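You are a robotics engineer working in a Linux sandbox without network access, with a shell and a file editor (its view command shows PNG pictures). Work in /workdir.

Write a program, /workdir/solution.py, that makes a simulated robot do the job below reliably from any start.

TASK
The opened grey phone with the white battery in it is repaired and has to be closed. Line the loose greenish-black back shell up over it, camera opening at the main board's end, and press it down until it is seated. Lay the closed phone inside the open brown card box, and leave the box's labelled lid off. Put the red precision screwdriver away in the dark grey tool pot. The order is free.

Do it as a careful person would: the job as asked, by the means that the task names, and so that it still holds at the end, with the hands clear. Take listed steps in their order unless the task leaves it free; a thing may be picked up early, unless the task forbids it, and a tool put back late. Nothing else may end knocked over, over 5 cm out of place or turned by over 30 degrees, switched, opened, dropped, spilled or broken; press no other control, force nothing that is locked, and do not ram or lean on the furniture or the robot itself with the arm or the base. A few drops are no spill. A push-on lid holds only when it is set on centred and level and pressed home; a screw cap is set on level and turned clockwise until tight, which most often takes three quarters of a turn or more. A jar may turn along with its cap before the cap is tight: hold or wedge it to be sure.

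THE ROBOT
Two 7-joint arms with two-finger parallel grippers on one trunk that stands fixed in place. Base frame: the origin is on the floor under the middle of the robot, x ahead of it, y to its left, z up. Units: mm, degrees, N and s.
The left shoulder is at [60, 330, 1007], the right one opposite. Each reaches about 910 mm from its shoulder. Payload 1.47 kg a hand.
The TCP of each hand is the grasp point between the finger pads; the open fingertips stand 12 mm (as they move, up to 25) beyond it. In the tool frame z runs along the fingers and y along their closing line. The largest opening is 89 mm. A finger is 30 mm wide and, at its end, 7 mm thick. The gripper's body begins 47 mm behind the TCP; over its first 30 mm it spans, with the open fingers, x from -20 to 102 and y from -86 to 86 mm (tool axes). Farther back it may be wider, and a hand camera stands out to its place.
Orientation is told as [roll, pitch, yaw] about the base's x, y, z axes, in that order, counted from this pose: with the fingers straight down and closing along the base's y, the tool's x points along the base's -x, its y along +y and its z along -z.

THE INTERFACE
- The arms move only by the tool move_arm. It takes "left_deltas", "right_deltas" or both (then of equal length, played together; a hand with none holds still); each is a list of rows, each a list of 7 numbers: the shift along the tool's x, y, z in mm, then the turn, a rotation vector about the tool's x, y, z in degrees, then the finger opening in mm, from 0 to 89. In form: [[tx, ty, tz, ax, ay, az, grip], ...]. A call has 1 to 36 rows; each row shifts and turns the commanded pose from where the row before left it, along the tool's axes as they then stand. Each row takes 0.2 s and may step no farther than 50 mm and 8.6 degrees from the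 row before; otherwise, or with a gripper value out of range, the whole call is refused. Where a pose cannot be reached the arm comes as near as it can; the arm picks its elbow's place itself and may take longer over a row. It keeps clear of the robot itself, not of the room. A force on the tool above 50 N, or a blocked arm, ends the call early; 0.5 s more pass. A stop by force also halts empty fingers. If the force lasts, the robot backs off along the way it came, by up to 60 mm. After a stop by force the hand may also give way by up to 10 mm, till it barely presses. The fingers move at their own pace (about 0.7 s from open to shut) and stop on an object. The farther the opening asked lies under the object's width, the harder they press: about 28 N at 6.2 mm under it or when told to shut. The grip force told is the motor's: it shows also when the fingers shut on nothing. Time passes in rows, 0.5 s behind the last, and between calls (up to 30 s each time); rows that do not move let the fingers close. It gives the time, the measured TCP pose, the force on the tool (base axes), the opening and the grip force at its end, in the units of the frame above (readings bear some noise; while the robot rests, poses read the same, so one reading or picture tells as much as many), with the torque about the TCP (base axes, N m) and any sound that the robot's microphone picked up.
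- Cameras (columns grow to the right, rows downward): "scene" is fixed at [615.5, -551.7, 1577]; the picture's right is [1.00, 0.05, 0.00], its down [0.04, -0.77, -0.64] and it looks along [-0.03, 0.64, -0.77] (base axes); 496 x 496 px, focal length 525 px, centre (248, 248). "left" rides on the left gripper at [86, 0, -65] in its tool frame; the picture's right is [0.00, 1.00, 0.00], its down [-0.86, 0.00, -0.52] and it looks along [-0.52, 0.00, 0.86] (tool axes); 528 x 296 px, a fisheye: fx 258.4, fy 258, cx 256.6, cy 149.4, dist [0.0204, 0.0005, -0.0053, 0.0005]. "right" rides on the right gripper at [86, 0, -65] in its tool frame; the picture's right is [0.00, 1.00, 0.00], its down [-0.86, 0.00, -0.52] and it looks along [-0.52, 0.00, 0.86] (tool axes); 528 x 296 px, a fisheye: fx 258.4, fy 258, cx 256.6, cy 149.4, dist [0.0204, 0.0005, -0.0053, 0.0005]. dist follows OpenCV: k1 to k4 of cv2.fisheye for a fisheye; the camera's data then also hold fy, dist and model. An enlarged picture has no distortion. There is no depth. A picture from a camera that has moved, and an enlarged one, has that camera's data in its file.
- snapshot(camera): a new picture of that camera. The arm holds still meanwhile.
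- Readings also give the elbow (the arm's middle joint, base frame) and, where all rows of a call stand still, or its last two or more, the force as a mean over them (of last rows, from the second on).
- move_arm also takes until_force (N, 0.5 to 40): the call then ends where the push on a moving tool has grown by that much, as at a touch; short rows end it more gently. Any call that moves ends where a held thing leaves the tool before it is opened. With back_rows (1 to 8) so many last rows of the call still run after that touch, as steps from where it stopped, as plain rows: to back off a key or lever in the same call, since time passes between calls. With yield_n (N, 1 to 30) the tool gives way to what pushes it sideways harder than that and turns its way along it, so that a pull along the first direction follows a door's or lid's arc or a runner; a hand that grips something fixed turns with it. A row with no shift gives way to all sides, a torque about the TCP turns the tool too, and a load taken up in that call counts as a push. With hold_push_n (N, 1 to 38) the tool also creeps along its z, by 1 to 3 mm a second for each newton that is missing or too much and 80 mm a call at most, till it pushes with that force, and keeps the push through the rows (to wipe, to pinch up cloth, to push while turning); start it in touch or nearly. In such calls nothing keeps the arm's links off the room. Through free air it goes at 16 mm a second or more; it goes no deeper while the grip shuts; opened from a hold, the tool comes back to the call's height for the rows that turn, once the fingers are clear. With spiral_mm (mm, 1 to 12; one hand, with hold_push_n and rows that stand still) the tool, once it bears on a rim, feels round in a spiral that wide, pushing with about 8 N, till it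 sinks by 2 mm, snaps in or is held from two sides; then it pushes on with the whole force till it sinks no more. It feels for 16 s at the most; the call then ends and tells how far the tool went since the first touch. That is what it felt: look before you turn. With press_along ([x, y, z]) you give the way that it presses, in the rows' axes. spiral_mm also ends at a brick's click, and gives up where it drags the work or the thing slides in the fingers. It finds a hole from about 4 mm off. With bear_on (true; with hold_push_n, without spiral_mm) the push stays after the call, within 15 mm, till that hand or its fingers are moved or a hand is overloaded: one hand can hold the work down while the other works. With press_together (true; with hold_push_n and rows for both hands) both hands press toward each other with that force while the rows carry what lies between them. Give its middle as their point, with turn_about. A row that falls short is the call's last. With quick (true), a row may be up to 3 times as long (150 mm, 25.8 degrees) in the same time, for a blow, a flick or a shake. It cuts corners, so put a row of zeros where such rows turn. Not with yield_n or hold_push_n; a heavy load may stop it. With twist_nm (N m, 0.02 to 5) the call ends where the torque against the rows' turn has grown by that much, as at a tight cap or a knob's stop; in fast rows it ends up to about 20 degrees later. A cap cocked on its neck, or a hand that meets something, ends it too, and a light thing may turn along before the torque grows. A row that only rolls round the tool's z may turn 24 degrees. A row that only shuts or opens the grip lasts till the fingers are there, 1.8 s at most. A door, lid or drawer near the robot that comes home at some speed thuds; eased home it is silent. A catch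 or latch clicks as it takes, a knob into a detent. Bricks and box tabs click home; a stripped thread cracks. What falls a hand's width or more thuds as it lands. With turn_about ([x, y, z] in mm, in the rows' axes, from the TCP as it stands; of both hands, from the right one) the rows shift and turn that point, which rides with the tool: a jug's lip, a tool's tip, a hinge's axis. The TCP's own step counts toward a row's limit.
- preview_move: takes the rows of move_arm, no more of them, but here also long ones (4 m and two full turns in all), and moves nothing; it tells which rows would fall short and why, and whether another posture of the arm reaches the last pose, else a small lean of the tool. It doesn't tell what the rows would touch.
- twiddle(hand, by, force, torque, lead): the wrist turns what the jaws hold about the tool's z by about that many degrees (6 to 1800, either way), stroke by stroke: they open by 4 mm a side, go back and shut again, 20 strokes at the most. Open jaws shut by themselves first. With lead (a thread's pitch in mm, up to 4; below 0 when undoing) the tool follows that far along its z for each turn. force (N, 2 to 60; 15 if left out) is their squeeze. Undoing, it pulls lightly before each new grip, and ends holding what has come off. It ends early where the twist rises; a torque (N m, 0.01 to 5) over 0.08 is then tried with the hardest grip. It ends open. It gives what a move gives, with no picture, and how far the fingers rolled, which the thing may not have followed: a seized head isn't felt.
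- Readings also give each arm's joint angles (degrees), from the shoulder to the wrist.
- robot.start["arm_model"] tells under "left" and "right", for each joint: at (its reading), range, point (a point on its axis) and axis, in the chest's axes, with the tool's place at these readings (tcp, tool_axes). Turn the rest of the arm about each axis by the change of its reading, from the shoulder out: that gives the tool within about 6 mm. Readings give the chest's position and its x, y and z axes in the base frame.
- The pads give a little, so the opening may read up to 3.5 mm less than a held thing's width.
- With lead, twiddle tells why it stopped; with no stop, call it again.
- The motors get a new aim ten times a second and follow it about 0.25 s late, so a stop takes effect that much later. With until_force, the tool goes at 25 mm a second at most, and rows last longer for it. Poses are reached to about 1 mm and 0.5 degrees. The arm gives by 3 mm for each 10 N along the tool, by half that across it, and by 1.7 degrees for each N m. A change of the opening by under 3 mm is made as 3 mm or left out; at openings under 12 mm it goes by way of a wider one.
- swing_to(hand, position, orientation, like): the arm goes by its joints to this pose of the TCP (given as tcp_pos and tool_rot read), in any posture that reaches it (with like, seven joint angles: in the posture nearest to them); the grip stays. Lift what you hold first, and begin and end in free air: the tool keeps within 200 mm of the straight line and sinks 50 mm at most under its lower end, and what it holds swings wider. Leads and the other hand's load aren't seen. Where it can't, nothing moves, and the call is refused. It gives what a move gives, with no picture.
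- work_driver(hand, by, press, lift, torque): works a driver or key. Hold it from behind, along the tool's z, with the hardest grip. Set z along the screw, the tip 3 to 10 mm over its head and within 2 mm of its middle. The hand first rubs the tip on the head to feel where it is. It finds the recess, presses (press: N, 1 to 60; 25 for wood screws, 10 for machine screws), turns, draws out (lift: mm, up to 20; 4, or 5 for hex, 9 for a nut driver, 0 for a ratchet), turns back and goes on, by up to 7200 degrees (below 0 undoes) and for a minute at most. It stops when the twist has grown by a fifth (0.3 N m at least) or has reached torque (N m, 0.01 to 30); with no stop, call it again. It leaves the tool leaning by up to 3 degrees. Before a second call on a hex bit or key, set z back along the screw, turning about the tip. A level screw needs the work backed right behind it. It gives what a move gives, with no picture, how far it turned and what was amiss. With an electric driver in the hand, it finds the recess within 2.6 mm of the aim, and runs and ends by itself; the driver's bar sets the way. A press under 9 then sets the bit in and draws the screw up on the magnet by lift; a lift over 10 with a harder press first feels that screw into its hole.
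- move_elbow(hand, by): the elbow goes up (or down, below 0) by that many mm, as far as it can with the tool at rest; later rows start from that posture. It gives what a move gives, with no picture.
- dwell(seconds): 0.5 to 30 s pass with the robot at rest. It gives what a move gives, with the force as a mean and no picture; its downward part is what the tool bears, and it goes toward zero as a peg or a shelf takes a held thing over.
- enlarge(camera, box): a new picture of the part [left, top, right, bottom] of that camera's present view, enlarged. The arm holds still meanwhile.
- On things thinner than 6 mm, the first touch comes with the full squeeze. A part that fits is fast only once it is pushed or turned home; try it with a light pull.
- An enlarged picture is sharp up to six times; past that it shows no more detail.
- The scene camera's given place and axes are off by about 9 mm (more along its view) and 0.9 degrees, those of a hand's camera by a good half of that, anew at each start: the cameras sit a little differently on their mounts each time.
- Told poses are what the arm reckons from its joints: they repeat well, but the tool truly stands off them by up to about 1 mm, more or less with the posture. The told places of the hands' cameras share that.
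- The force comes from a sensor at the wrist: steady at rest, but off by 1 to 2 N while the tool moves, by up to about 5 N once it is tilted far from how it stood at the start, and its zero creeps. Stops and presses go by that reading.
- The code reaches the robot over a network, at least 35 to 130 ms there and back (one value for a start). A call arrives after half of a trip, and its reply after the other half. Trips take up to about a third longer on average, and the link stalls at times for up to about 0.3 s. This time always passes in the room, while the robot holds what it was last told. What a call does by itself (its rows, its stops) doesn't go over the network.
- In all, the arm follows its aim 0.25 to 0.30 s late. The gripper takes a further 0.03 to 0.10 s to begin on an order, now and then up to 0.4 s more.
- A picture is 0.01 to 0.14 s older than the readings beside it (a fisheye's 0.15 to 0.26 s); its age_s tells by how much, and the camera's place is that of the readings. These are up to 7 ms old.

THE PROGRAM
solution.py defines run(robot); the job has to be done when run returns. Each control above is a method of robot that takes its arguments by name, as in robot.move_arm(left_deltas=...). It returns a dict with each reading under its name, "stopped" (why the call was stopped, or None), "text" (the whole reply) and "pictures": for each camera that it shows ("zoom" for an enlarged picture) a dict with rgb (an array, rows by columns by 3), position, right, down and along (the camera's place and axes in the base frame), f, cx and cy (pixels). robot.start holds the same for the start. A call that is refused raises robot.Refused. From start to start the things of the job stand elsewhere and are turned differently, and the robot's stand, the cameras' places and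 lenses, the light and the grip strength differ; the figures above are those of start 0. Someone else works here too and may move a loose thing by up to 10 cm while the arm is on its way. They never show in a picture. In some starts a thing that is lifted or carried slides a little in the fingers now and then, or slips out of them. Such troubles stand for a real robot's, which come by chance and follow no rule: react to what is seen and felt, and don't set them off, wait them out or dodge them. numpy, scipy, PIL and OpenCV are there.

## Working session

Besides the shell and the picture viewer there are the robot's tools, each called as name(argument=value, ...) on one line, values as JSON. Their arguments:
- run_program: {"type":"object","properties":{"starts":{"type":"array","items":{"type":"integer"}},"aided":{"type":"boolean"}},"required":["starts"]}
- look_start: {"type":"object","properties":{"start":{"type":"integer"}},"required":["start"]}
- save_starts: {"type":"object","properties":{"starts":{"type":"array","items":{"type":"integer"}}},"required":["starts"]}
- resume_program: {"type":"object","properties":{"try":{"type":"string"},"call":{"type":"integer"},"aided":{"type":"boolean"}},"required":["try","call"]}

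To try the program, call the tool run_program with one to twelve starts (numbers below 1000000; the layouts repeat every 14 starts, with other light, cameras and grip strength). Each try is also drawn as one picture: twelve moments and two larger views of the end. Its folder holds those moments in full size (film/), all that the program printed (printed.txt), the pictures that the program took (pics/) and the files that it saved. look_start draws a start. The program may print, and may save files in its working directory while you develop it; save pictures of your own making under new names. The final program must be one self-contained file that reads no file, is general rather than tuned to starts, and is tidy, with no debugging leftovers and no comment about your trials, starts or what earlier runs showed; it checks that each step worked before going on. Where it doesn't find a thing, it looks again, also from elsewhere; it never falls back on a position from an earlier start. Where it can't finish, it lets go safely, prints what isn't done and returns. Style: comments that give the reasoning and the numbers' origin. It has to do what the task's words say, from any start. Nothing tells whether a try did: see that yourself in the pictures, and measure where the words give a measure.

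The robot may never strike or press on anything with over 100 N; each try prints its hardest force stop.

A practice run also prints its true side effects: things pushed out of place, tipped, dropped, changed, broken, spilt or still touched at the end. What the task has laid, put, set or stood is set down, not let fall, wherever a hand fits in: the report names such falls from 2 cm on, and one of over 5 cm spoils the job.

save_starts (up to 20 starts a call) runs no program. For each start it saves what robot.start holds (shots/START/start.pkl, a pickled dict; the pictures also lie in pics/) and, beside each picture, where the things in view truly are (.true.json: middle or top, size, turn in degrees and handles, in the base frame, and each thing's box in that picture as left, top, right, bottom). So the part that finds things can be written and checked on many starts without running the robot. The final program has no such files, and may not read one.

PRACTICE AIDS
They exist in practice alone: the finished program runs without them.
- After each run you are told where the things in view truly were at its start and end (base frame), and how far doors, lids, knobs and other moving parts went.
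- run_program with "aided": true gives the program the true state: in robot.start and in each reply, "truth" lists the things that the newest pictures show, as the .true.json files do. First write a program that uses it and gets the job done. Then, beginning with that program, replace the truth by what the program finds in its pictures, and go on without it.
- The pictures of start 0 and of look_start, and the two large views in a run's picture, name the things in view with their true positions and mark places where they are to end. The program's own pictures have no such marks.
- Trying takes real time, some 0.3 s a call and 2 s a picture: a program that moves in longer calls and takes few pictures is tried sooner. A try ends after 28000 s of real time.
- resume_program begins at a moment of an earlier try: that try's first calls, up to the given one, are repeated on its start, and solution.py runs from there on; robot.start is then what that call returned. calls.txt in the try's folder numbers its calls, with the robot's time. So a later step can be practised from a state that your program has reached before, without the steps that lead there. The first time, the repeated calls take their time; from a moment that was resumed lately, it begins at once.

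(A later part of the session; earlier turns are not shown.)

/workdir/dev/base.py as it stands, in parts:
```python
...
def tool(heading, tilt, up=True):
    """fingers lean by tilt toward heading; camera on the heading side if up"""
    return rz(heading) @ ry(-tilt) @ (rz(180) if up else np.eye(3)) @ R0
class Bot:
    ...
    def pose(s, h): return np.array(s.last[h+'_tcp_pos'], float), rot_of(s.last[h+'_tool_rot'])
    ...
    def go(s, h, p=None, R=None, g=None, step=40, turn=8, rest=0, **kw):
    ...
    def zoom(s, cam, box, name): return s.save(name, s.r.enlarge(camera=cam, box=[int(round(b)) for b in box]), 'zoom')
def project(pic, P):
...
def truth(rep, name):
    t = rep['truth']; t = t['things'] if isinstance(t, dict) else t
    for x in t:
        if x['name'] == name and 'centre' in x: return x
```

run_program(starts=[0], aided=true)

```text
start 0: the program ran to its end; ended at 10 s after 16 calls; force stops 0; side effects: none; picture: runs/002_start0/film.png
truly, at the start (base frame, mm): opened grey phone middle [765.0, -129.0, 753.0], turned -90.0 degrees; brown card job box top [511.0, 153.0, 752.0], turned 84.0 degrees; red precision screwdriver middle [594.0, -171.0, 754.0], turned 0.0 degrees; grey tool pot middle [874.0, 151.0, 790.0], turned 39.0 degrees; brown card job box middle [511.0, 153.0, 767.0], turned 84.0 degrees; blue bottle cap middle [788.0, 279.0, 1061.0], turned -50.0 degrees
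truly, at the end (base frame, mm): opened grey phone middle [765.0, -129.0, 753.0], turned -90.0 degrees; brown card job box top [511.0, 153.0, 752.0], turned 84.0 degrees; red precision screwdriver middle [594.0, -171.0, 754.0], turned 0.0 degrees; grey tool pot middle [874.0, 151.0, 790.0], turned 39.0 degrees; white phone battery middle [751.0, -129.0, 755.0], turned -90.0 degrees; loudspeaker module middle [701.0, -148.0, 755.0], turned -90.0 degrees; black main board middle [815.0, -129.0, 755.0], turned -90.0 degrees; used tissue wad middle [846.0, -201.0, 753.0]; black back shell middle [640.0, -270.0, 754.0], turned -90.0 degrees; orange precision screwdriver middle [900.0, -240.0, 754.0], turned 108.0 degrees; green main board middle [866.0, -300.0, 755.0], turned 112.0 degrees; fingerprint sensor middle [943.0, -186.0, 751.0], turned -65.0 degrees; blue pry stick middle [923.0, 15.0, 753.0], turned -120.0 degrees; opened black phone middle [909.0, -283.0, 753.0], turned 112.0 degrees; black phone battery middle [919.0, -279.0, 755.0], turned 112.0 degrees; clear tool bag middle [925.0, 19.0, 755.0]
truly, parts that move: grey phone power key slides from 0 (shut) to 1 (open) mm: -0 at the start, -0 to -0 on the way, -0 at the end; black phone power key slides from 0 (shut) to 1 (open) mm: -0 at the start, -0 to -0 on the way, -0 at the end
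 -18.0, 127.5, -8.2, 78.5, -68.7] None None
2.488499164581299 time: 3.4
left_tcp_pos: [379.7, 95.1, 1095.1]
left_tool_rot: [0.0, 0.1, 0.1]
left_force: [0.1, 0.0, -0.2]
left_moment: [-0.01, 0.01, 0.0]
left_width: 88.7
left_gripper_force: 0.0
left_joint angles: [44.5, -15.7, -6.9, 112.0, -1.8, 83.6, -141.9]
left_elbow: [43.8, 354.9, 1302.9]
right_tcp_pos: [399.7, -250.4, 1049.6]
right_tool_rot: [-0.2, -0.1, -90.1]
right_force: [0.0, -0.1, 0.1]
right_moment: [0.0, 0.01, 0.0]
right_width: 88.7
right_gripper_force: 0.0
right_joint angles: [35.7, -26.8, -18.0, 127.5, -8.2, 78.5, -68.7]
right_elbow: [-2.0, -394.1, 1291.1]
right joints allow a turn about the tool's z of: [330.0, -170.0]
chest position: [-0.0, -0.0, 1007.0]
chest axes: [[1.0, 0.0, 0.0], [0.0, 1.0, 0.0], [0.0, 0.0, 1.0]] ['stopped', 'text', 'time', 'left_tcp_pos', 'left_tool_rot', 'left_force', 'left_moment', 'left_width', 'left_gripper_force', 'left_joint angles', 'left_elbow', 'right_tcp_pos', 'right_tool_rot', 'right_force', 'right_moment', 'right_width', 'right_gripper_force', 'right_joint angles', 'right_elbow', "right joints allow a turn about the tool's z of", 'chest position', 'chest axes', 'truth', 'pictures'] []
t 6.5 right want [ 480. -250. 1000.] at [480.5, -250.0, 999.7] [0.2, 0.0, -180.0] F [0.4, -0.2, -0.1] w 88.7 0.0 q [22.0, -9.1, -10.4, 121.3, -1.9, 67.8, 12.4] None None
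t 8.2 right want [ 600. -270.  860.] at [600.0, -270.7, 859.9] [0.1, 30.9, -179.8] F [-0.5, -0.1, -0.5] w 88.7 0.0 q [19.3, 11.2, -14.3, 137.2, -13.8, 1.2, 19.6] None None
{'position': array([ 641.2, -269.7,  959.5]), 'right': array([ 6.e-04, -1.e+00,  2.e-04]), 'down': array([-1.0e+00, -6.0e-04,  4.2e-03]), 'along': array([-4.2e-03, -2.0e-04, -1.0e+00]), 'f': 359.3, 'cx': 247.3, 'cy': 267.0, 'age_s': 0.232, 'rgb': (528, 528, 3)}
t 10.0 right want [ 725. -129.  860.] at [725.5, -129.2, 859.9] [0.2, 30.8, -179.8] F [-0.5, -0.3, -0.2] w 88.7 0.1 q [30.9, 35.2, -14.9, 99.7, -7.1, 17.2, 26.9] None None
{'position': array([ 765.9, -127.4,  959.5]), 'right': array([ 1.9e-03, -1.0e+00,  7.0e-04]), 'down': array([-1.    , -0.0019,  0.0046]), 'along': array([-4.6e-03, -7.0e-04, -1.0e+00]), 'f': 123.1, 'cx': 263.8, 'cy': 263.8, 'age_s': 0.236, 'rgb': (528, 528, 3)}
{'position': array([ 765.9, -127.5,  959.3]), 'right': array([ 6.e-04, -1.e+00,  5.e-04]), 'down': array([-1.0e+00, -6.0e-04,  4.2e-03]), 'along': array([-4.2e-03, -4.0e-04, -1.0e+00]), 'f': 1033.6, 'cx': 339.5, 'cy': -106.4, 'age_s': 0.236, 'rgb': (528, 528, 3)}
```

```bash
cd /workdir; ls -R runs | head -70; cat runs/002_start0/calls.txt; cut -c1-400 runs/002_start0/printed.txt | head -12; cat > dev/mont.py <<'EOF'
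import sys, cv2, numpy as np
def mont(files, out, cols=3, h=None):
    ims=[cv2.imread(f) if isinstance(f,str) else f for f in files]
    if h: ims=[cv2.resize(i,(int(i.shape[1]*h/i.shape[0]),h),interpolation=cv2.INTER_AREA) for i in ims]
    H=max(i.shape[0] for i in ims); W=max(i.shape[1] for i in ims)
    rows=(len(ims)+cols-1)//cols
    M=np.zeros((rows*H,cols*W,3),np.uint8)
    for k,i in enumerate(ims): M[k//cols*H:k//cols*H+i.shape[0],k%cols*W:k%cols*W+i.shape[1]]=i
    cv2.imwrite(out,M)
if __name__=='__main__': mont(sys.argv[3:], sys.argv[1], int(sys.argv[2]))
EOF
cd runs/002_start0; python3 ../../dev/mont.py ../../viz/a.png 3 sc_phone.png sc_shell.png sc_driver.png sc_box.png sc_pot.png sc_end.png;  python3 ../../dev/mont.py ../../viz/b.png 3 r_shell.png r_shell_z.png r_phone.png r_phone_z.png r_phone_full.png r_phone_z2.png
```

```text
runs:
002_start0

runs/002_start0:
calls.txt
film
film.png
pics
printed.txt
r_phone.pkl
r_phone.png
r_phone_full.pkl
r_phone_full.png
r_phone_z.pkl
r_phone_z.png
r_phone_z2.pkl
r_phone_z2.png
r_shell.pkl
r_shell.png
r_shell_z.pkl
r_shell_z.png
sc_box.pkl
sc_box.png
sc_driver.pkl
sc_driver.png
sc_end.pkl
sc_end.png
sc_phone.pkl
sc_phone.png
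sc_pot.pkl
sc_pot.png
sc_shell.pkl
sc_shell.png
solution.py

runs/002_start0/film:
00_0s.png
01_0s.png
02_6s.png
03_6s.png
04_6s.png
05_6s.png
06_10s.png
07_10s.png
08_10s.png
09_10s.png
10_10s.png
11_10s.png

runs/002_start0/pics:
000_left.json
000_left.png
000_right.json
000_right.png
000_scene.json
000_scene.png
001_zoom.json
001_zoom.png
002_zoom.json
002_zoom.png
003_zoom.json
003_zoom.png
004_zoom.json
004_zoom.png
005_zoom.json
005_zoom.png
010_right.json
010_right.png
011_zoom.json
011_zoom.png
1 0.1 s enlarge
2 0.1 s enlarge
3 0.2 s enlarge
4 0.3 s enlarge
5 0.4 s enlarge
6 3.4 s move_arm
7 6.5 s move_arm
8 8.2 s move_arm
9 8.3 s snapshot
10 8.4 s enlarge
11 10.0 s move_arm
12 10.1 s snapshot
13 10.2 s enlarge
14 10.2 s enlarge
15 10.3 s enlarge
16 10.4 s snapshot
[{'name': 'opened grey phone', 'centre': [765.0, -129.0, 753.0], 'size': [72.0, 151.0, 6.0], 'yaw': -90.0, 'tilt': 0, 'foot_top_z': [750.0, 756.0]}, {'name': 'brown card job box', 'top': [511.0, 153.0, 752.0], 'size': [174.0, 89.0], 'yaw': 84.0}, {'name': 'red precision screwdriver', 'centre': [594.0, -171.0, 754.0], 'size': [11.0, 11.0, 102.0], 'yaw': 0.0, 'tilt': 88, 'foot_top_z': [745.0, 762.0]
{'position': array([ 615.5, -551.7, 1577. ]), 'right': array([0.9988, 0.0481, 0.    ]), 'down': array([ 0.0371, -0.7703, -0.6366]), 'along': array([-0.0306,  0.6359, -0.7712]), 'f': 2366.2, 'cx': -198.4, 'cy': -288.6, 'age_s': 0.026, 'rgb': (496, 496, 3)}
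{'position': array([ 615.5, -551.7, 1577. ]), 'right': array([0.9988, 0.0481, 0.    ]), 'down': array([ 0.0371, -0.7703, -0.6366]), 'along': array([-0.0306,  0.6359, -0.7712]), 'f': 2169.1, 'cx': 144.7, 'cy': -529.1, 'age_s': 0.05, 'rgb': (496, 496, 3)}
{'position': array([ 615.5, -551.7, 1577. ]), 'right': array([0.9988, 0.0481, 0.    ]), 'down': array([ 0.0371, -0.7703, -0.6366]), 'along': array([-0.0306,  0.6359, -0.7712]), 'f': 3136.0, 'cx': 257.0, 'cy': -573.7, 'age_s': 0.03, 'rgb': (496, 496, 3)}
{'position': array([ 615.5, -551.7, 1577. ]), 'right': array([0.9988, 0.0481, 0.    ]), 'down': array([ 0.0371, -0.7703, -0.6366]), 'along': array([-0.0306,  0.6359, -0.7712]), 'f': 2366.2, 'cx': 401.3, 'cy': 315.6, 'age_s': 0.03, 'rgb': (496, 496, 3)}
{'position': array([ 615.5, -551.7, 1577. ]), 'right': array([0.9988, 0.0481, 0.    ]), 'down': array([ 0.0371, -0.7703, -0.6366]), 'along': array([-0.0306,  0.6359, -0.7712]), 'f': 3136.0, 'cx': -627.5, 'cy': 340.6, 'age_s': 0.02, 'rgb': (496, 496, 3)}
t 3.4 right want [ 400. -250. 1050.] at [399.7, -250.4, 1049.6] [-0.2, -0.1, -90.1] F [0.0, -0.1, 0.1] w 88.7 0.0 q [35.7, -26.8, -18.0, 127.5, -8.2, 78.5, -68.7] None None
2.488499164581299 time: 3.4
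left_tcp_pos: [379.7, 95.1, 1095.1]
left_tool_rot: [0.0, 0.1, 0.1]
left_force: [0.1, 0.0, -0.2]
left_moment: [-0.01, 0.01, 0.0]
```

View /workdir/viz/a.png

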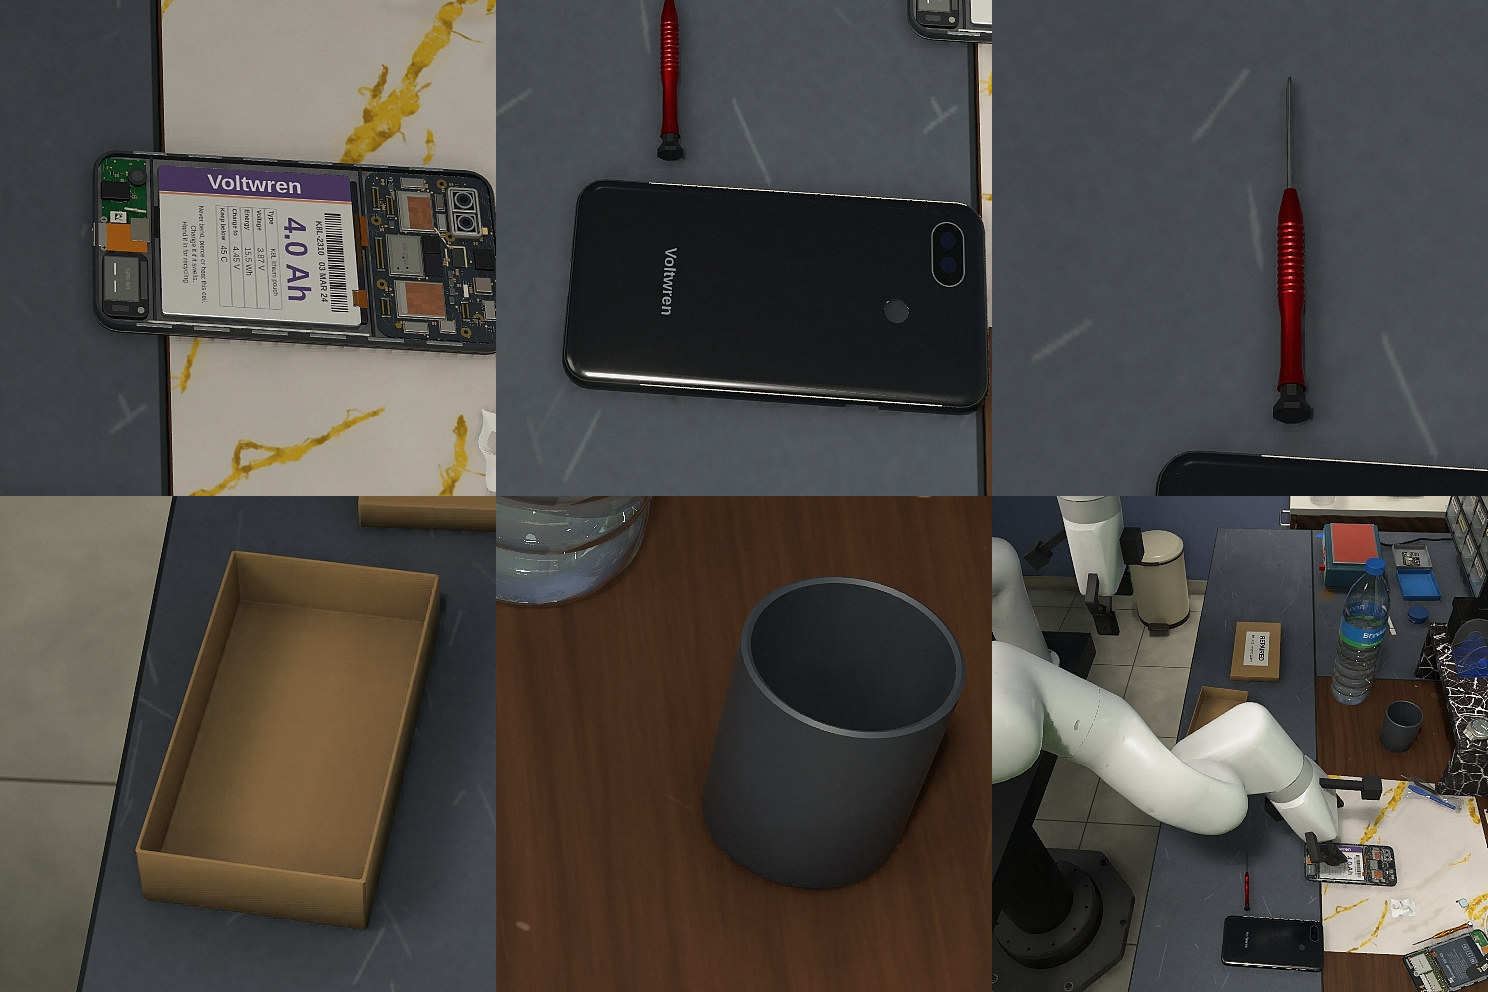

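View /workdir/viz/b.png

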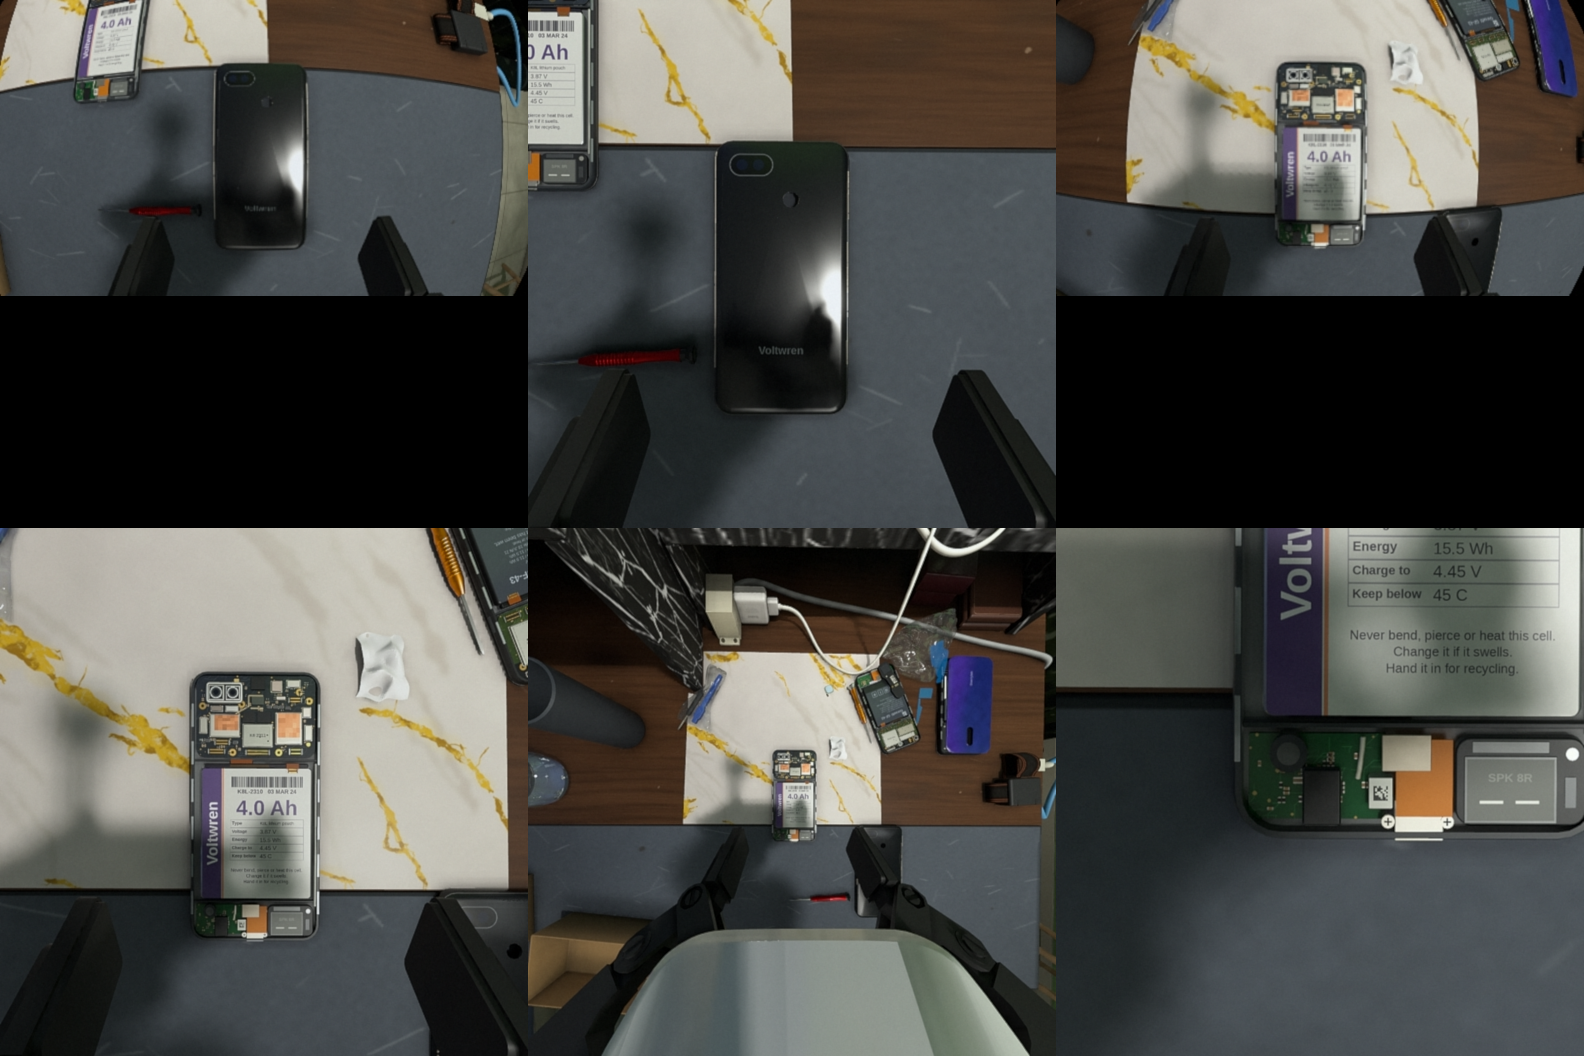

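```bash
cd /workdir; cat > dev/e2.py <<'EOF'
def zoom_at(b, cam, P, w, name):
    pic = b.r.snapshot(camera=cam)['pictures'][cam]
    u, v = project(pic, P)[0]
    H, W = pic['rgb'].shape[:2]
    u = np.clip(u, w/2, W-w/2); v = np.clip(v, w/2, H-w/2)
    return b.zoom(cam, [u-w/2, v-w/2, u+w/2, v+w/2], name)
def run(robot):
    b = Bot(robot)
    b.go('right', [480,-250,1000], tool(90,0))
    # camera on -y side looking to +y: phone's right side
    b.go('right', [715,-150,800], tool(90,15,False))
    zoom_at(b,'right',[715,-115,753],240,'ph_right')
    zoom_at(b,'right',[745,-115,753],120,'ph_right2')
    b.go('right', [590,-290,830], tool(90,15,False))
    b.go('right', [590,-290,800], tool(90,15,False))
    zoom_at(b,'right',[590,-258,753],240,'sh_right')
    zoom_at(b,'right',[620,-258,753],120,'sh_right2')
    b.go('right', [590,-220,850], tool(180,0,False))
    b.go('right', [590,-220,850], tool(270,0,False))
    b.go('right', [590,-150,800], tool(270,15,False))
    zoom_at(b,'right',[590,-182,753],240,'sh_left')
    b.go('right', [690,-30,820], tool(270,0,False))
    zoom_at(b,'right',[715,-43,753],200,'ph_left')
    b.go('right', [600,-150,900], tool(180,0,False))
    # look at the left hand's fingers
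    b.go('left', [560,120,900], tool(0,0,False), g=77)
    b.go('right', [560,-80,900], tool(90,0,False))
    b.go('right', [560,-50,920], tool(90,59,False))
    zoom_at(b,'right',[560,120,920],140,'fing_side')
    b.go('left', [560,120,900], tool(90,0,False), g=77)
    b.go('left', [560,120,900], tool(270,0,False), g=77) if False else None
    zoom_at(b,'right',[560,120,920],160,'fing_front')
    zoom_at(b,'right',[560+40,120,905],60,'fing_front2')
    b.go('left', g=8, rest=5)
    zoom_at(b,'right',[560,120,920],160,'fing_front_closed')
    zoom_at(b,'right',[560,120,990],296,'hand')
EOF
cat dev/base.py dev/e2.py > solution.py
```

```text
(no output)
```

run_program(starts=[12], aided=true)

```text
start 12: the program ran to its end; ended at 39 s after 36 calls; force stops 0; side effects: none; picture: runs/003_start12/film.png
truly, at the start (base frame, mm): opened grey phone middle [715.0, -79.0, 753.0], turned -90.0 degrees; brown card job box top [495.0, 34.0, 752.0], turned 17.0 degrees; red precision screwdriver middle [544.0, -121.0, 754.0], turned 0.0 degrees; grey tool pot middle [697.0, 138.0, 790.0], turned -108.0 degrees; brown card job box middle [495.0, 34.0, 767.0], turned 17.0 degrees; blue bottle cap middle [738.0, 329.0, 1061.0], turned -50.0 degrees
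truly, at the end (base frame, mm): opened grey phone middle [715.0, -79.0, 753.0], turned -90.0 degrees; brown card job box top [495.0, 34.0, 752.0], turned 17.0 degrees; red precision screwdriver middle [544.0, -121.0, 754.0], turned 0.0 degrees; grey tool pot middle [697.0, 138.0, 790.0], turned -108.0 degrees; brown card job box middle [495.0, 34.0, 767.0], turned 17.0 degrees; loudspeaker module middle [651.0, -99.0, 755.0], turned -90.0 degrees; white phone battery middle [701.0, -79.0, 755.0], turned -90.0 degrees; black back shell middle [590.0, -220.0, 754.0], turned -90.0 degrees; black main board middle [765.0, -79.0, 755.0], turned -90.0 degrees; large water bottle middle [738.0, 329.0, 907.0], turned -50.0 degrees; used tissue wad middle [796.0, -151.0, 753.0]; blue bottle cap middle [738.0, 329.0, 1061.0], turned -50.0 degrees; small black screwdriver middle [854.0, 93.0, 753.0], turned 58.0 degrees; blue pry stick middle [873.0, 65.0, 753.0], turned -120.0 degrees; clear tool bag middle [875.0, 69.0, 755.0]; brown card job box lid middle [530.0, 450.0, 758.0], turned -90.0 degrees
truly, parts that move: grey phone power key slides from 0 (shut) to 1 (open) mm: -0 at the start, -0 to -0 on the way, -0 at the end; black phone power key slides from 0 (shut) to 1 (open) mm: -0 at the start, -0 to -0 on the way, -0 at the end
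t 3.0 right want [ 480. -250. 1000.] at [480.3, -249.9, 1000.3] [0.0, -0.1, -90.0] F [-0.2, -0.1, 0.2] w 88.8 0.1 q [42.2, -10.5, -29.2, 121.2, -5.6, 68.1, -74.6] None None
t 8.2 right want [ 715. -150.  800.] at [716.2, -151.3, 799.8] [0.2, -15.1, 89.9] F [-0.1, -0.1, 0.2] w 88.8 0.0 q [32.6, 56.9, -36.5, 68.8, 49.9, 66.9, 78.0] None None
t 10.3 right want [ 590. -290.  830.] at [589.7, -290.1, 829.3] [0.0, -15.2, 90.1] F [0.2, -0.2, 0.5] w 88.8 0.2 q [40.4, 30.9, -46.7, 110.3, 45.5, 57.8, 59.2] None None
t 11.2 right want [ 590. -290.  800.] at [590.1, -290.3, 798.9] [0.1, -15.2, 90.1] F [-0.2, 0.2, 0.4] w 88.8 0.1 q [39.6, 34.8, -45.5, 110.5, 49.6, 56.0, 56.1] None None
t 14.6 right want [ 590. -220.  850.] at [590.2, -220.5, 849.7] [-0.1, 0.0, -179.8] F [0.2, 0.0, 0.1] w 88.8 0.0 q [45.9, 26.3, -38.1, 108.8, 20.5, 51.7, -2.4] None None
t 17.6 right want [ 590. -220.  850.] at [590.4, -220.1, 850.2] [0.1, 0.0, -90.0] F [-0.1, -0.1, 0.1] w 88.8 0.2 q [31.9, 22.7, -22.2, 109.2, 11.0, 50.0, -85.8] None None
t 18.9 right want [ 590. -150.  800.] at [590.4, -150.2, 799.4] [0.2, -14.9, -90.2] F [-0.4, -0.6, 0.4] w 88.8 0.0 q [44.8, 35.7, -25.1, 100.0, 0.7, 52.8, -67.1] None None
t 20.4 right want [690. -30. 820.] at [690.8, -30.9, 819.4] [-0.1, -0.2, -90.3] F [0.0, 0.0, 0.2] w 88.8 0.1 q [32.3, 58.5, -13.9, 53.4, 12.5, 69.5, -69.3] None None
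t 23.8 right want [ 600. -150.  900.] at [600.2, -150.5, 900.4] [0.2, 0.2, -180.0] F [0.1, -0.1, 0.2] w 88.8 0.0 q [50.9, 27.3, -38.6, 98.4, 18.8, 60.9, 6.1] None None
t 26.5 left want [560. 120. 900.] at [560.9, 120.5, 900.8] [0.1, 0.0, 0.0] F [0.0, 0.2, -0.2] w 76.8 0.0 q [39.0, 18.3, -18.0, 105.8, 6.6, 56.9, -161.8] None None
t 29.5 right want [560. -80. 900.] at [560.9, -81.2, 900.4] [-0.2, 0.1, 89.9] F [-0.1, -0.2, 0.1] w 88.8 0.1 q [70.8, 30.7, -53.2, 100.6, 27.2, 62.5, 98.7] None None
t 31.9 right want [560. -50. 920.] at [561.1, -49.8, 920.7] [0.1, -59.0, 89.8] F [-0.1, 0.0, 0.1] w 88.8 0.0 q [43.4, 23.5, -36.4, 113.6, 82.5, 72.1, 52.1] None None
t 35.0 left want [560. 120. 900.] at [561.0, 120.0, 901.2] [0.1, 0.1, 89.9] F [-0.4, 0.2, 0.2] w 76.8 0.2 q [51.2, 20.3, -31.9, 105.4, 12.6, 57.9, -76.0] None None
t 38.5 left want [560. 120. 900.] at [560.0, 120.7, 900.0] [0.1, 0.1, 90.0] F [-0.2, -0.1, -0.1] w 8.4 0.0 q [51.2, 20.2, -31.9, 105.7, 12.6, 57.7, -76.0] None None
```

```bash
cd /workdir/runs/003_start12; python3 ../../dev/mont.py ../../viz/a.png 3 ph_right.png ph_right2.png sh_right.png sh_right2.png sh_left.png ph_left.png;  python3 ../../dev/mont.py ../../viz/b.png 3 fing_side.png fing_front.png fing_front2.png fing_front_closed.png hand.png
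```

```text
(no output)
```

View /workdir/viz/a.png

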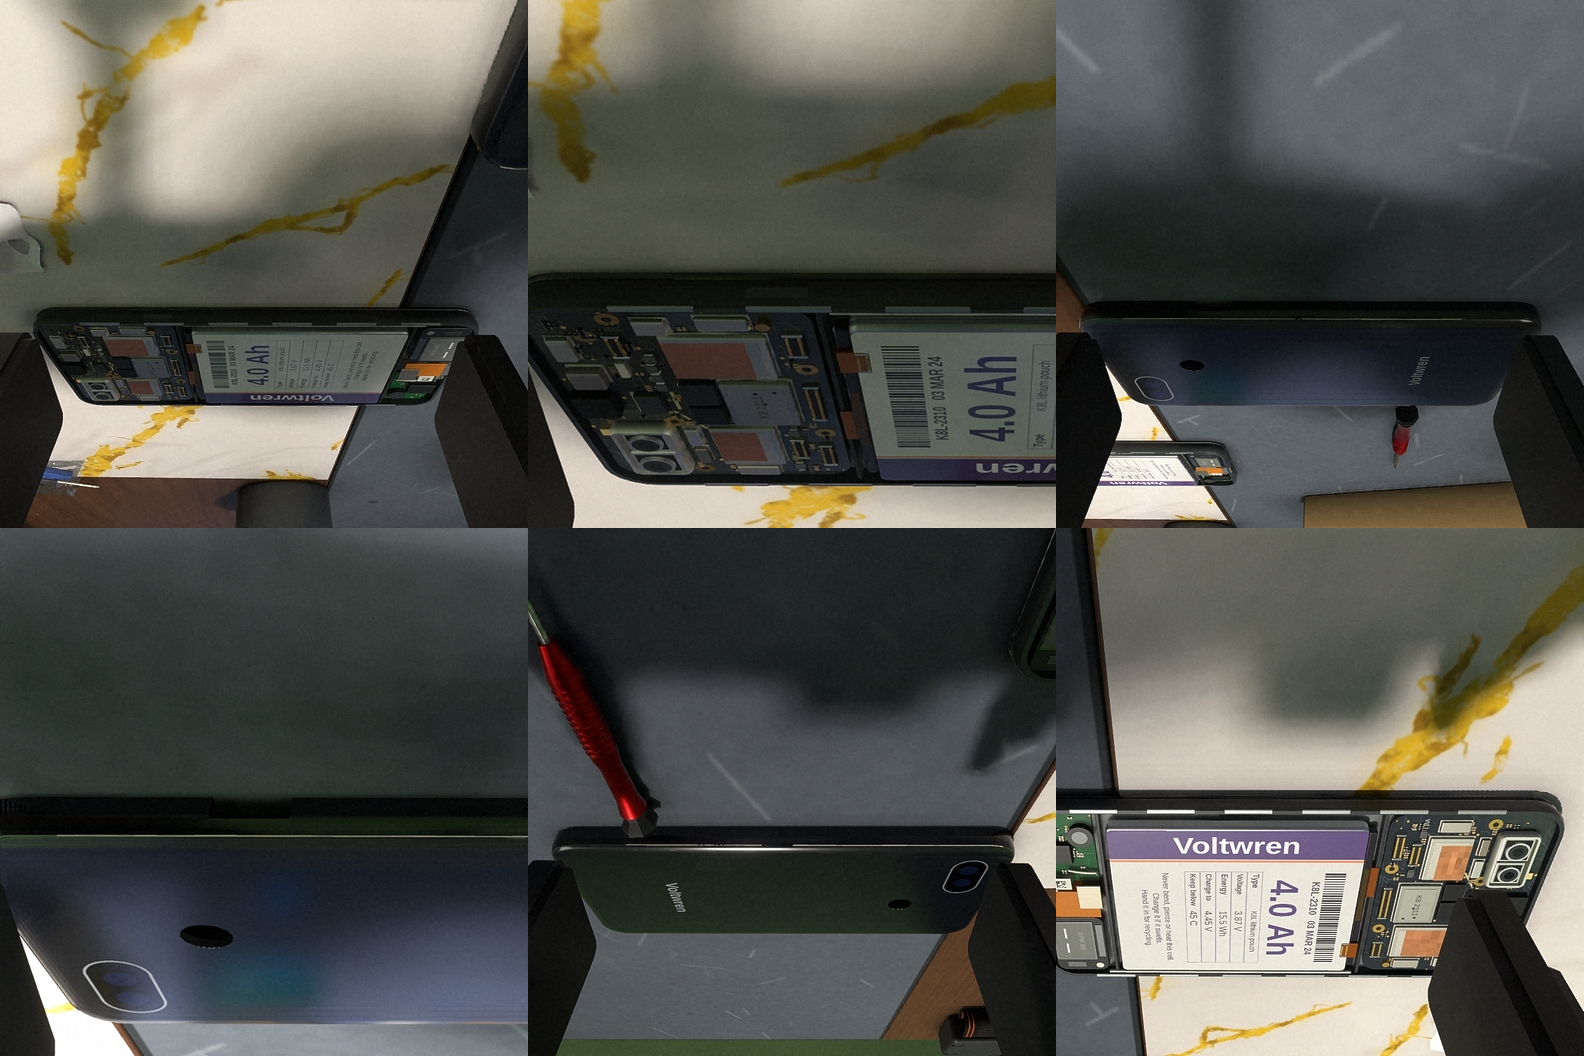

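View /workdir/viz/b.png

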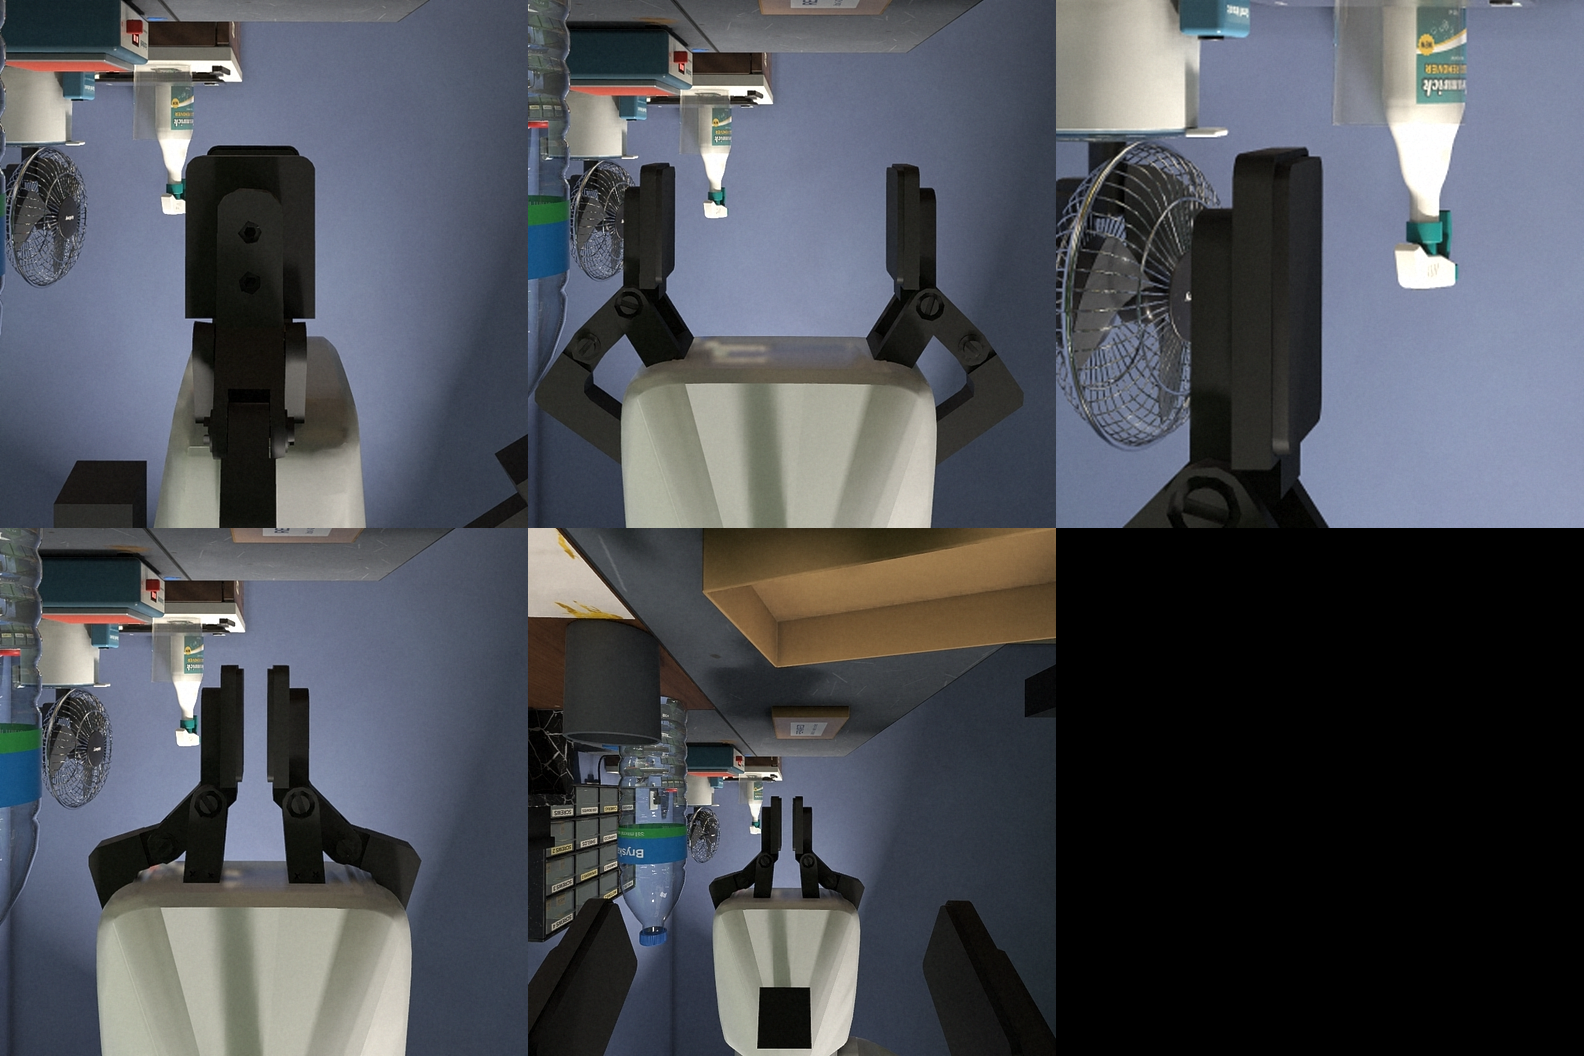

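```bash
cd /workdir
cat >> dev/base.py <<'EOF'
def zoom_at(b, cam, P, w, name):
    pic = b.r.snapshot(camera=cam)['pictures'][cam]
    u, v = project(pic, P)[0]
    H, W = pic['rgb'].shape[:2]
    u = np.clip(u, w/2, W-w/2); v = np.clip(v, w/2, H-w/2)
    return b.zoom(cam, [u-w/2, v-w/2, u+w/2, v+w/2], name)
def ext(w): return 12+np.sqrt(55**2-(w/2-9)**2)-42.04
def tcp_for(corner, R, w):
    low = 15*np.sign(-R[2,0]) if abs(R[2,0])>0.02 else 0
    return np.array(corner,float) - R @ np.array([low, 0, ext(w)])
def tr(b, *names):
    rep = b.r.snapshot(camera='right')
    for n in names: print('   truth', truth(rep, n))
EOF
cat > dev/e3.py <<'EOF'
def run(robot):
    b = Bot(robot); h='right'
    ph = np.array(truth(robot.start,'opened grey phone')['centre']); sh = ph+[-125,-141,0]
    b.go(h, [480,-250,1000], tool(90,0))
    R = tool(0,31)
    b.go(h, [520,-250,950], tool(0,10))
    G = tcp_for([sh[0]-8, sh[1], 750], R, 85)
    b.go(h, G+[0,0,60], R, g=85)
    b.zoom(h,[0,0,528,296],'a0')
    b.go(h, G+[0,0,10])
    r=b.go(h, G+[0,0,-4], step=2, until_force=3); print(r['text'])
    z = b.pose(h)[0][2]; print('touch', z-G[2])
    G[2]=z
    G2 = G - R[:,2]*(ext(75)-ext(85)) + [0,0,1.5]
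    b.go(h, G2)
    b.go(h, g=73, rest=3)
    b.zoom(h,[110,0,406,296],'a1')
    b.go(h, G2+[0,0,30])
    b.zoom(h,[110,0,406,296],'a2'); tr(b,'black back shell')
    P = G2+(ph-sh)
    b.go(h, P+[0,0,30])
    b.zoom(h,[110,0,406,296],'a3')
    b.go(h, P+[0,0,12])
    b.zoom(h,[110,0,406,296],'a4'); tr(b,'black back shell','opened grey phone')
    r=b.go(h, P+[0,0,-3], step=1.5, until_force=4); print(r['text'])
    b.zoom(h,[110,0,406,296],'a5'); tr(b,'black back shell','opened grey phone')
    zoom_at(b,'scene',ph,110,'a6')
    b.go(h, g=85, rest=3)
    b.go(h, P+[0,0,60])
    b.zoom(h,[110,0,406,296],'a7'); tr(b,'black back shell','opened grey phone')
    zoom_at(b,'scene',ph,110,'a8')
    b.go(h, g=30, rest=3)
    T = tcp_for([ph[0], ph[1], 760], R, 30)
    b.go(h, T+[0,0,8])
    r=b.go(h, T+[0,0,-6], step=1.5, until_force=3); print(r['text'])
    for k in range(7):
        r=b.go(h, b.cmd[h][0]+[0,0,-1.2], rest=2); print([l for l in r['text'].split('\n') if 'sound' in l or 'click' in l])
    b.go(h, T+[0,0,60])
    b.zoom(h,[110,0,406,296],'a9'); tr(b,'black back shell','opened grey phone')
    zoom_at(b,'scene',ph,110,'a10')
EOF
cat dev/base.py dev/e3.py > solution.py
```

```text
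(no output)
```

run_program(starts=[1], aided=true)

```text
start 1: the program ran to its end; ended at 39 s after 43 calls; force stops 0; side effects: none; picture: runs/004_start1/film.png
truly, at the start (base frame, mm): opened grey phone middle [815.0, -29.0, 753.0], turned -90.0 degrees; brown card job box top [671.0, 194.0, 752.0], turned 76.0 degrees; red precision screwdriver middle [644.0, -71.0, 754.0], turned 0.0 degrees; grey tool pot middle [845.0, 226.0, 790.0], turned -53.0 degrees
truly, at the end (base frame, mm): opened grey phone middle [815.0, -29.0, 753.0], turned -90.0 degrees; brown card job box top [671.0, 194.0, 752.0], turned 76.0 degrees; red precision screwdriver middle [644.0, -71.0, 754.0], turned 0.0 degrees; grey tool pot middle [845.0, 226.0, 790.0], turned -53.0 degrees; black back shell middle [815.0, -29.0, 757.0], turned -90.0 degrees; white phone battery middle [801.0, -29.0, 755.0], turned -90.0 degrees; black main board middle [865.0, -29.0, 755.0], turned -90.0 degrees; loudspeaker module middle [751.0, -49.0, 755.0], turned -90.0 degrees; used tissue wad middle [896.0, -101.0, 753.0]; orange precision screwdriver middle [950.0, -140.0, 754.0], turned 108.0 degrees; fingerprint sensor middle [993.0, -86.0, 751.0], turned -65.0 degrees; sim card tray middle [685.0, -165.0, 751.0], turned -119.0 degrees; masking tape scrap middle [686.0, -170.0, 750.0], its own corners [[675.0, -163.0, 751.0], [684.0, -157.0, 750.0], [697.0, -177.0, 750.0], [688.0, -183.0, 751.0]], 100% lying open; green main board middle [916.0, -200.0, 755.0], turned 112.0 degrees; blue pry stick middle [973.0, 115.0, 753.0], turned -120.0 degrees; opened black phone middle [959.0, -183.0, 753.0], turned 112.0 degrees
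truly, parts that move: black phone power key slides from 0 (shut) to 1 (open) mm: -0 at the start, -0 to -0 on the way, -0 at the end

left_force: [-0.1, 0.1, 0.0]
left_moment: [-0.01, -0.02, 0.0]
left_width: 88.8
left_gripper_force: 0.1
left_joint angles: [63.3, -26.1, -24.3, 118.5, -10.4, 85.7, -138.0]
left_elbow: [41.0, 415.9, 1291.1]
right_tcp_pos: [815.2, -28.7, 789.9]
right_tool_rot: [0.1, 31.0, -179.9]
right_force: [-0.1, 0.2, 0.9]
right_moment: [-0.05, 0.02, -0.01]
right_width: 29.6
right_gripper_force: 0.0
right_joint angles: [30.8, 69.5, -14.5, 50.0, -1.6, 33.6, 30.0]
right_elbow: [318.0, -191.8, 1062.0]
right joints allow a turn about the tool's z of: [160.0, -220.0]
chest position: [-0.0, -0.1, 1006.8]
chest axes: [[1.0, 0.0, 0.0], [0.0, 1.0, 0.0], [0.0, 0.0, 1.0]]
stopped in row 8 (right hand): the force on the tool changed by as much as was asked; the commanded pose now lies on the row's line, as far along as the tool got
t 29.5 right want [815.2 -28.7 788.7] at [815.3, -28.6, 789.9] [0.1, 31.0, -179.9] F [0.4, 0.2, 2.1] w 29.6 0.1 q [30.8, 69.5, -14.5, 50.0, -1.6, 33.5, 30.1] None None
[]
t 30.6 right want [815.2 -28.7 787.5] at [815.3, -28.5, 789.8] [0.1, 31.0, -179.9] F [-0.3, -0.1, 3.4] w 29.6 0.1 q [30.8, 69.5, -14.5, 50.0, -1.6, 33.5, 30.1] None None
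[]
t 31.8 right want [815.2 -28.7 786.3] at [815.1, -28.6, 789.8] [0.0, 31.2, -179.9] F [0.3, 0.2, 3.7] w 29.6 0.1 q [30.9, 69.3, -14.6, 50.5, -1.6, 33.1, 30.1] None None
[]
t 33.0 right want [815.2 -28.7 785.1] at [815.2, -28.4, 789.7] [0.0, 31.2, -180.0] F [-0.5, -0.4, 5.7] w 29.6 0.1 q [30.9, 69.4, -14.6, 50.4, -1.7, 33.0, 30.1] None None
[]
t 34.2 right want [815.2 -28.7 783.9] at [815.2, -28.4, 789.6] [0.0, 31.3, -180.0] F [-1.1, -0.5, 6.8] w 29.6 0.1 q [30.9, 69.4, -14.6, 50.4, -1.7, 32.9, 30.2] None None
[]
t 35.4 right want [815.2 -28.7 782.7] at [815.3, -28.4, 789.5] [0.0, 31.3, -180.0] F [-1.7, -0.7, 7.9] w 29.6 0.4 q [30.9, 69.4, -14.6, 50.4, -1.7, 32.9, 30.2] None None
[]
t 36.6 right want [815.2 -28.7 781.5] at [815.4, -28.3, 789.5] [0.0, 31.3, -179.9] F [-2.5, -1.2, 9.0] w 30.0 0.5 q [30.9, 69.5, -14.6, 50.3, -1.7, 33.0, 30.2] None None
[]
t 38.4 right want [815.2 -29.  848.8] at [815.0, -29.0, 848.1] [0.1, 31.0, -179.9] F [0.1, 0.3, 0.0] w 29.6 0.0 q [31.0, 63.6, -14.3, 51.0, -1.8, 38.2, 28.8] None None
   truth {'name': 'black back shell', 'centre': [815.0, -29.0, 757.0], 'size': [77.0, 156.0, 7.0], 'yaw': -90.0, 'tilt': 0, 'foot_top_z': [754.0, 760.0]}
   truth {'name': 'opened grey phone', 'centre': [815.0, -29.0, 753.0], 'size': [72.0, 151.0, 6.0], 'yaw': -90.0, 'tilt': 0, 'foot_top_z': [750.0, 756.0]}
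```

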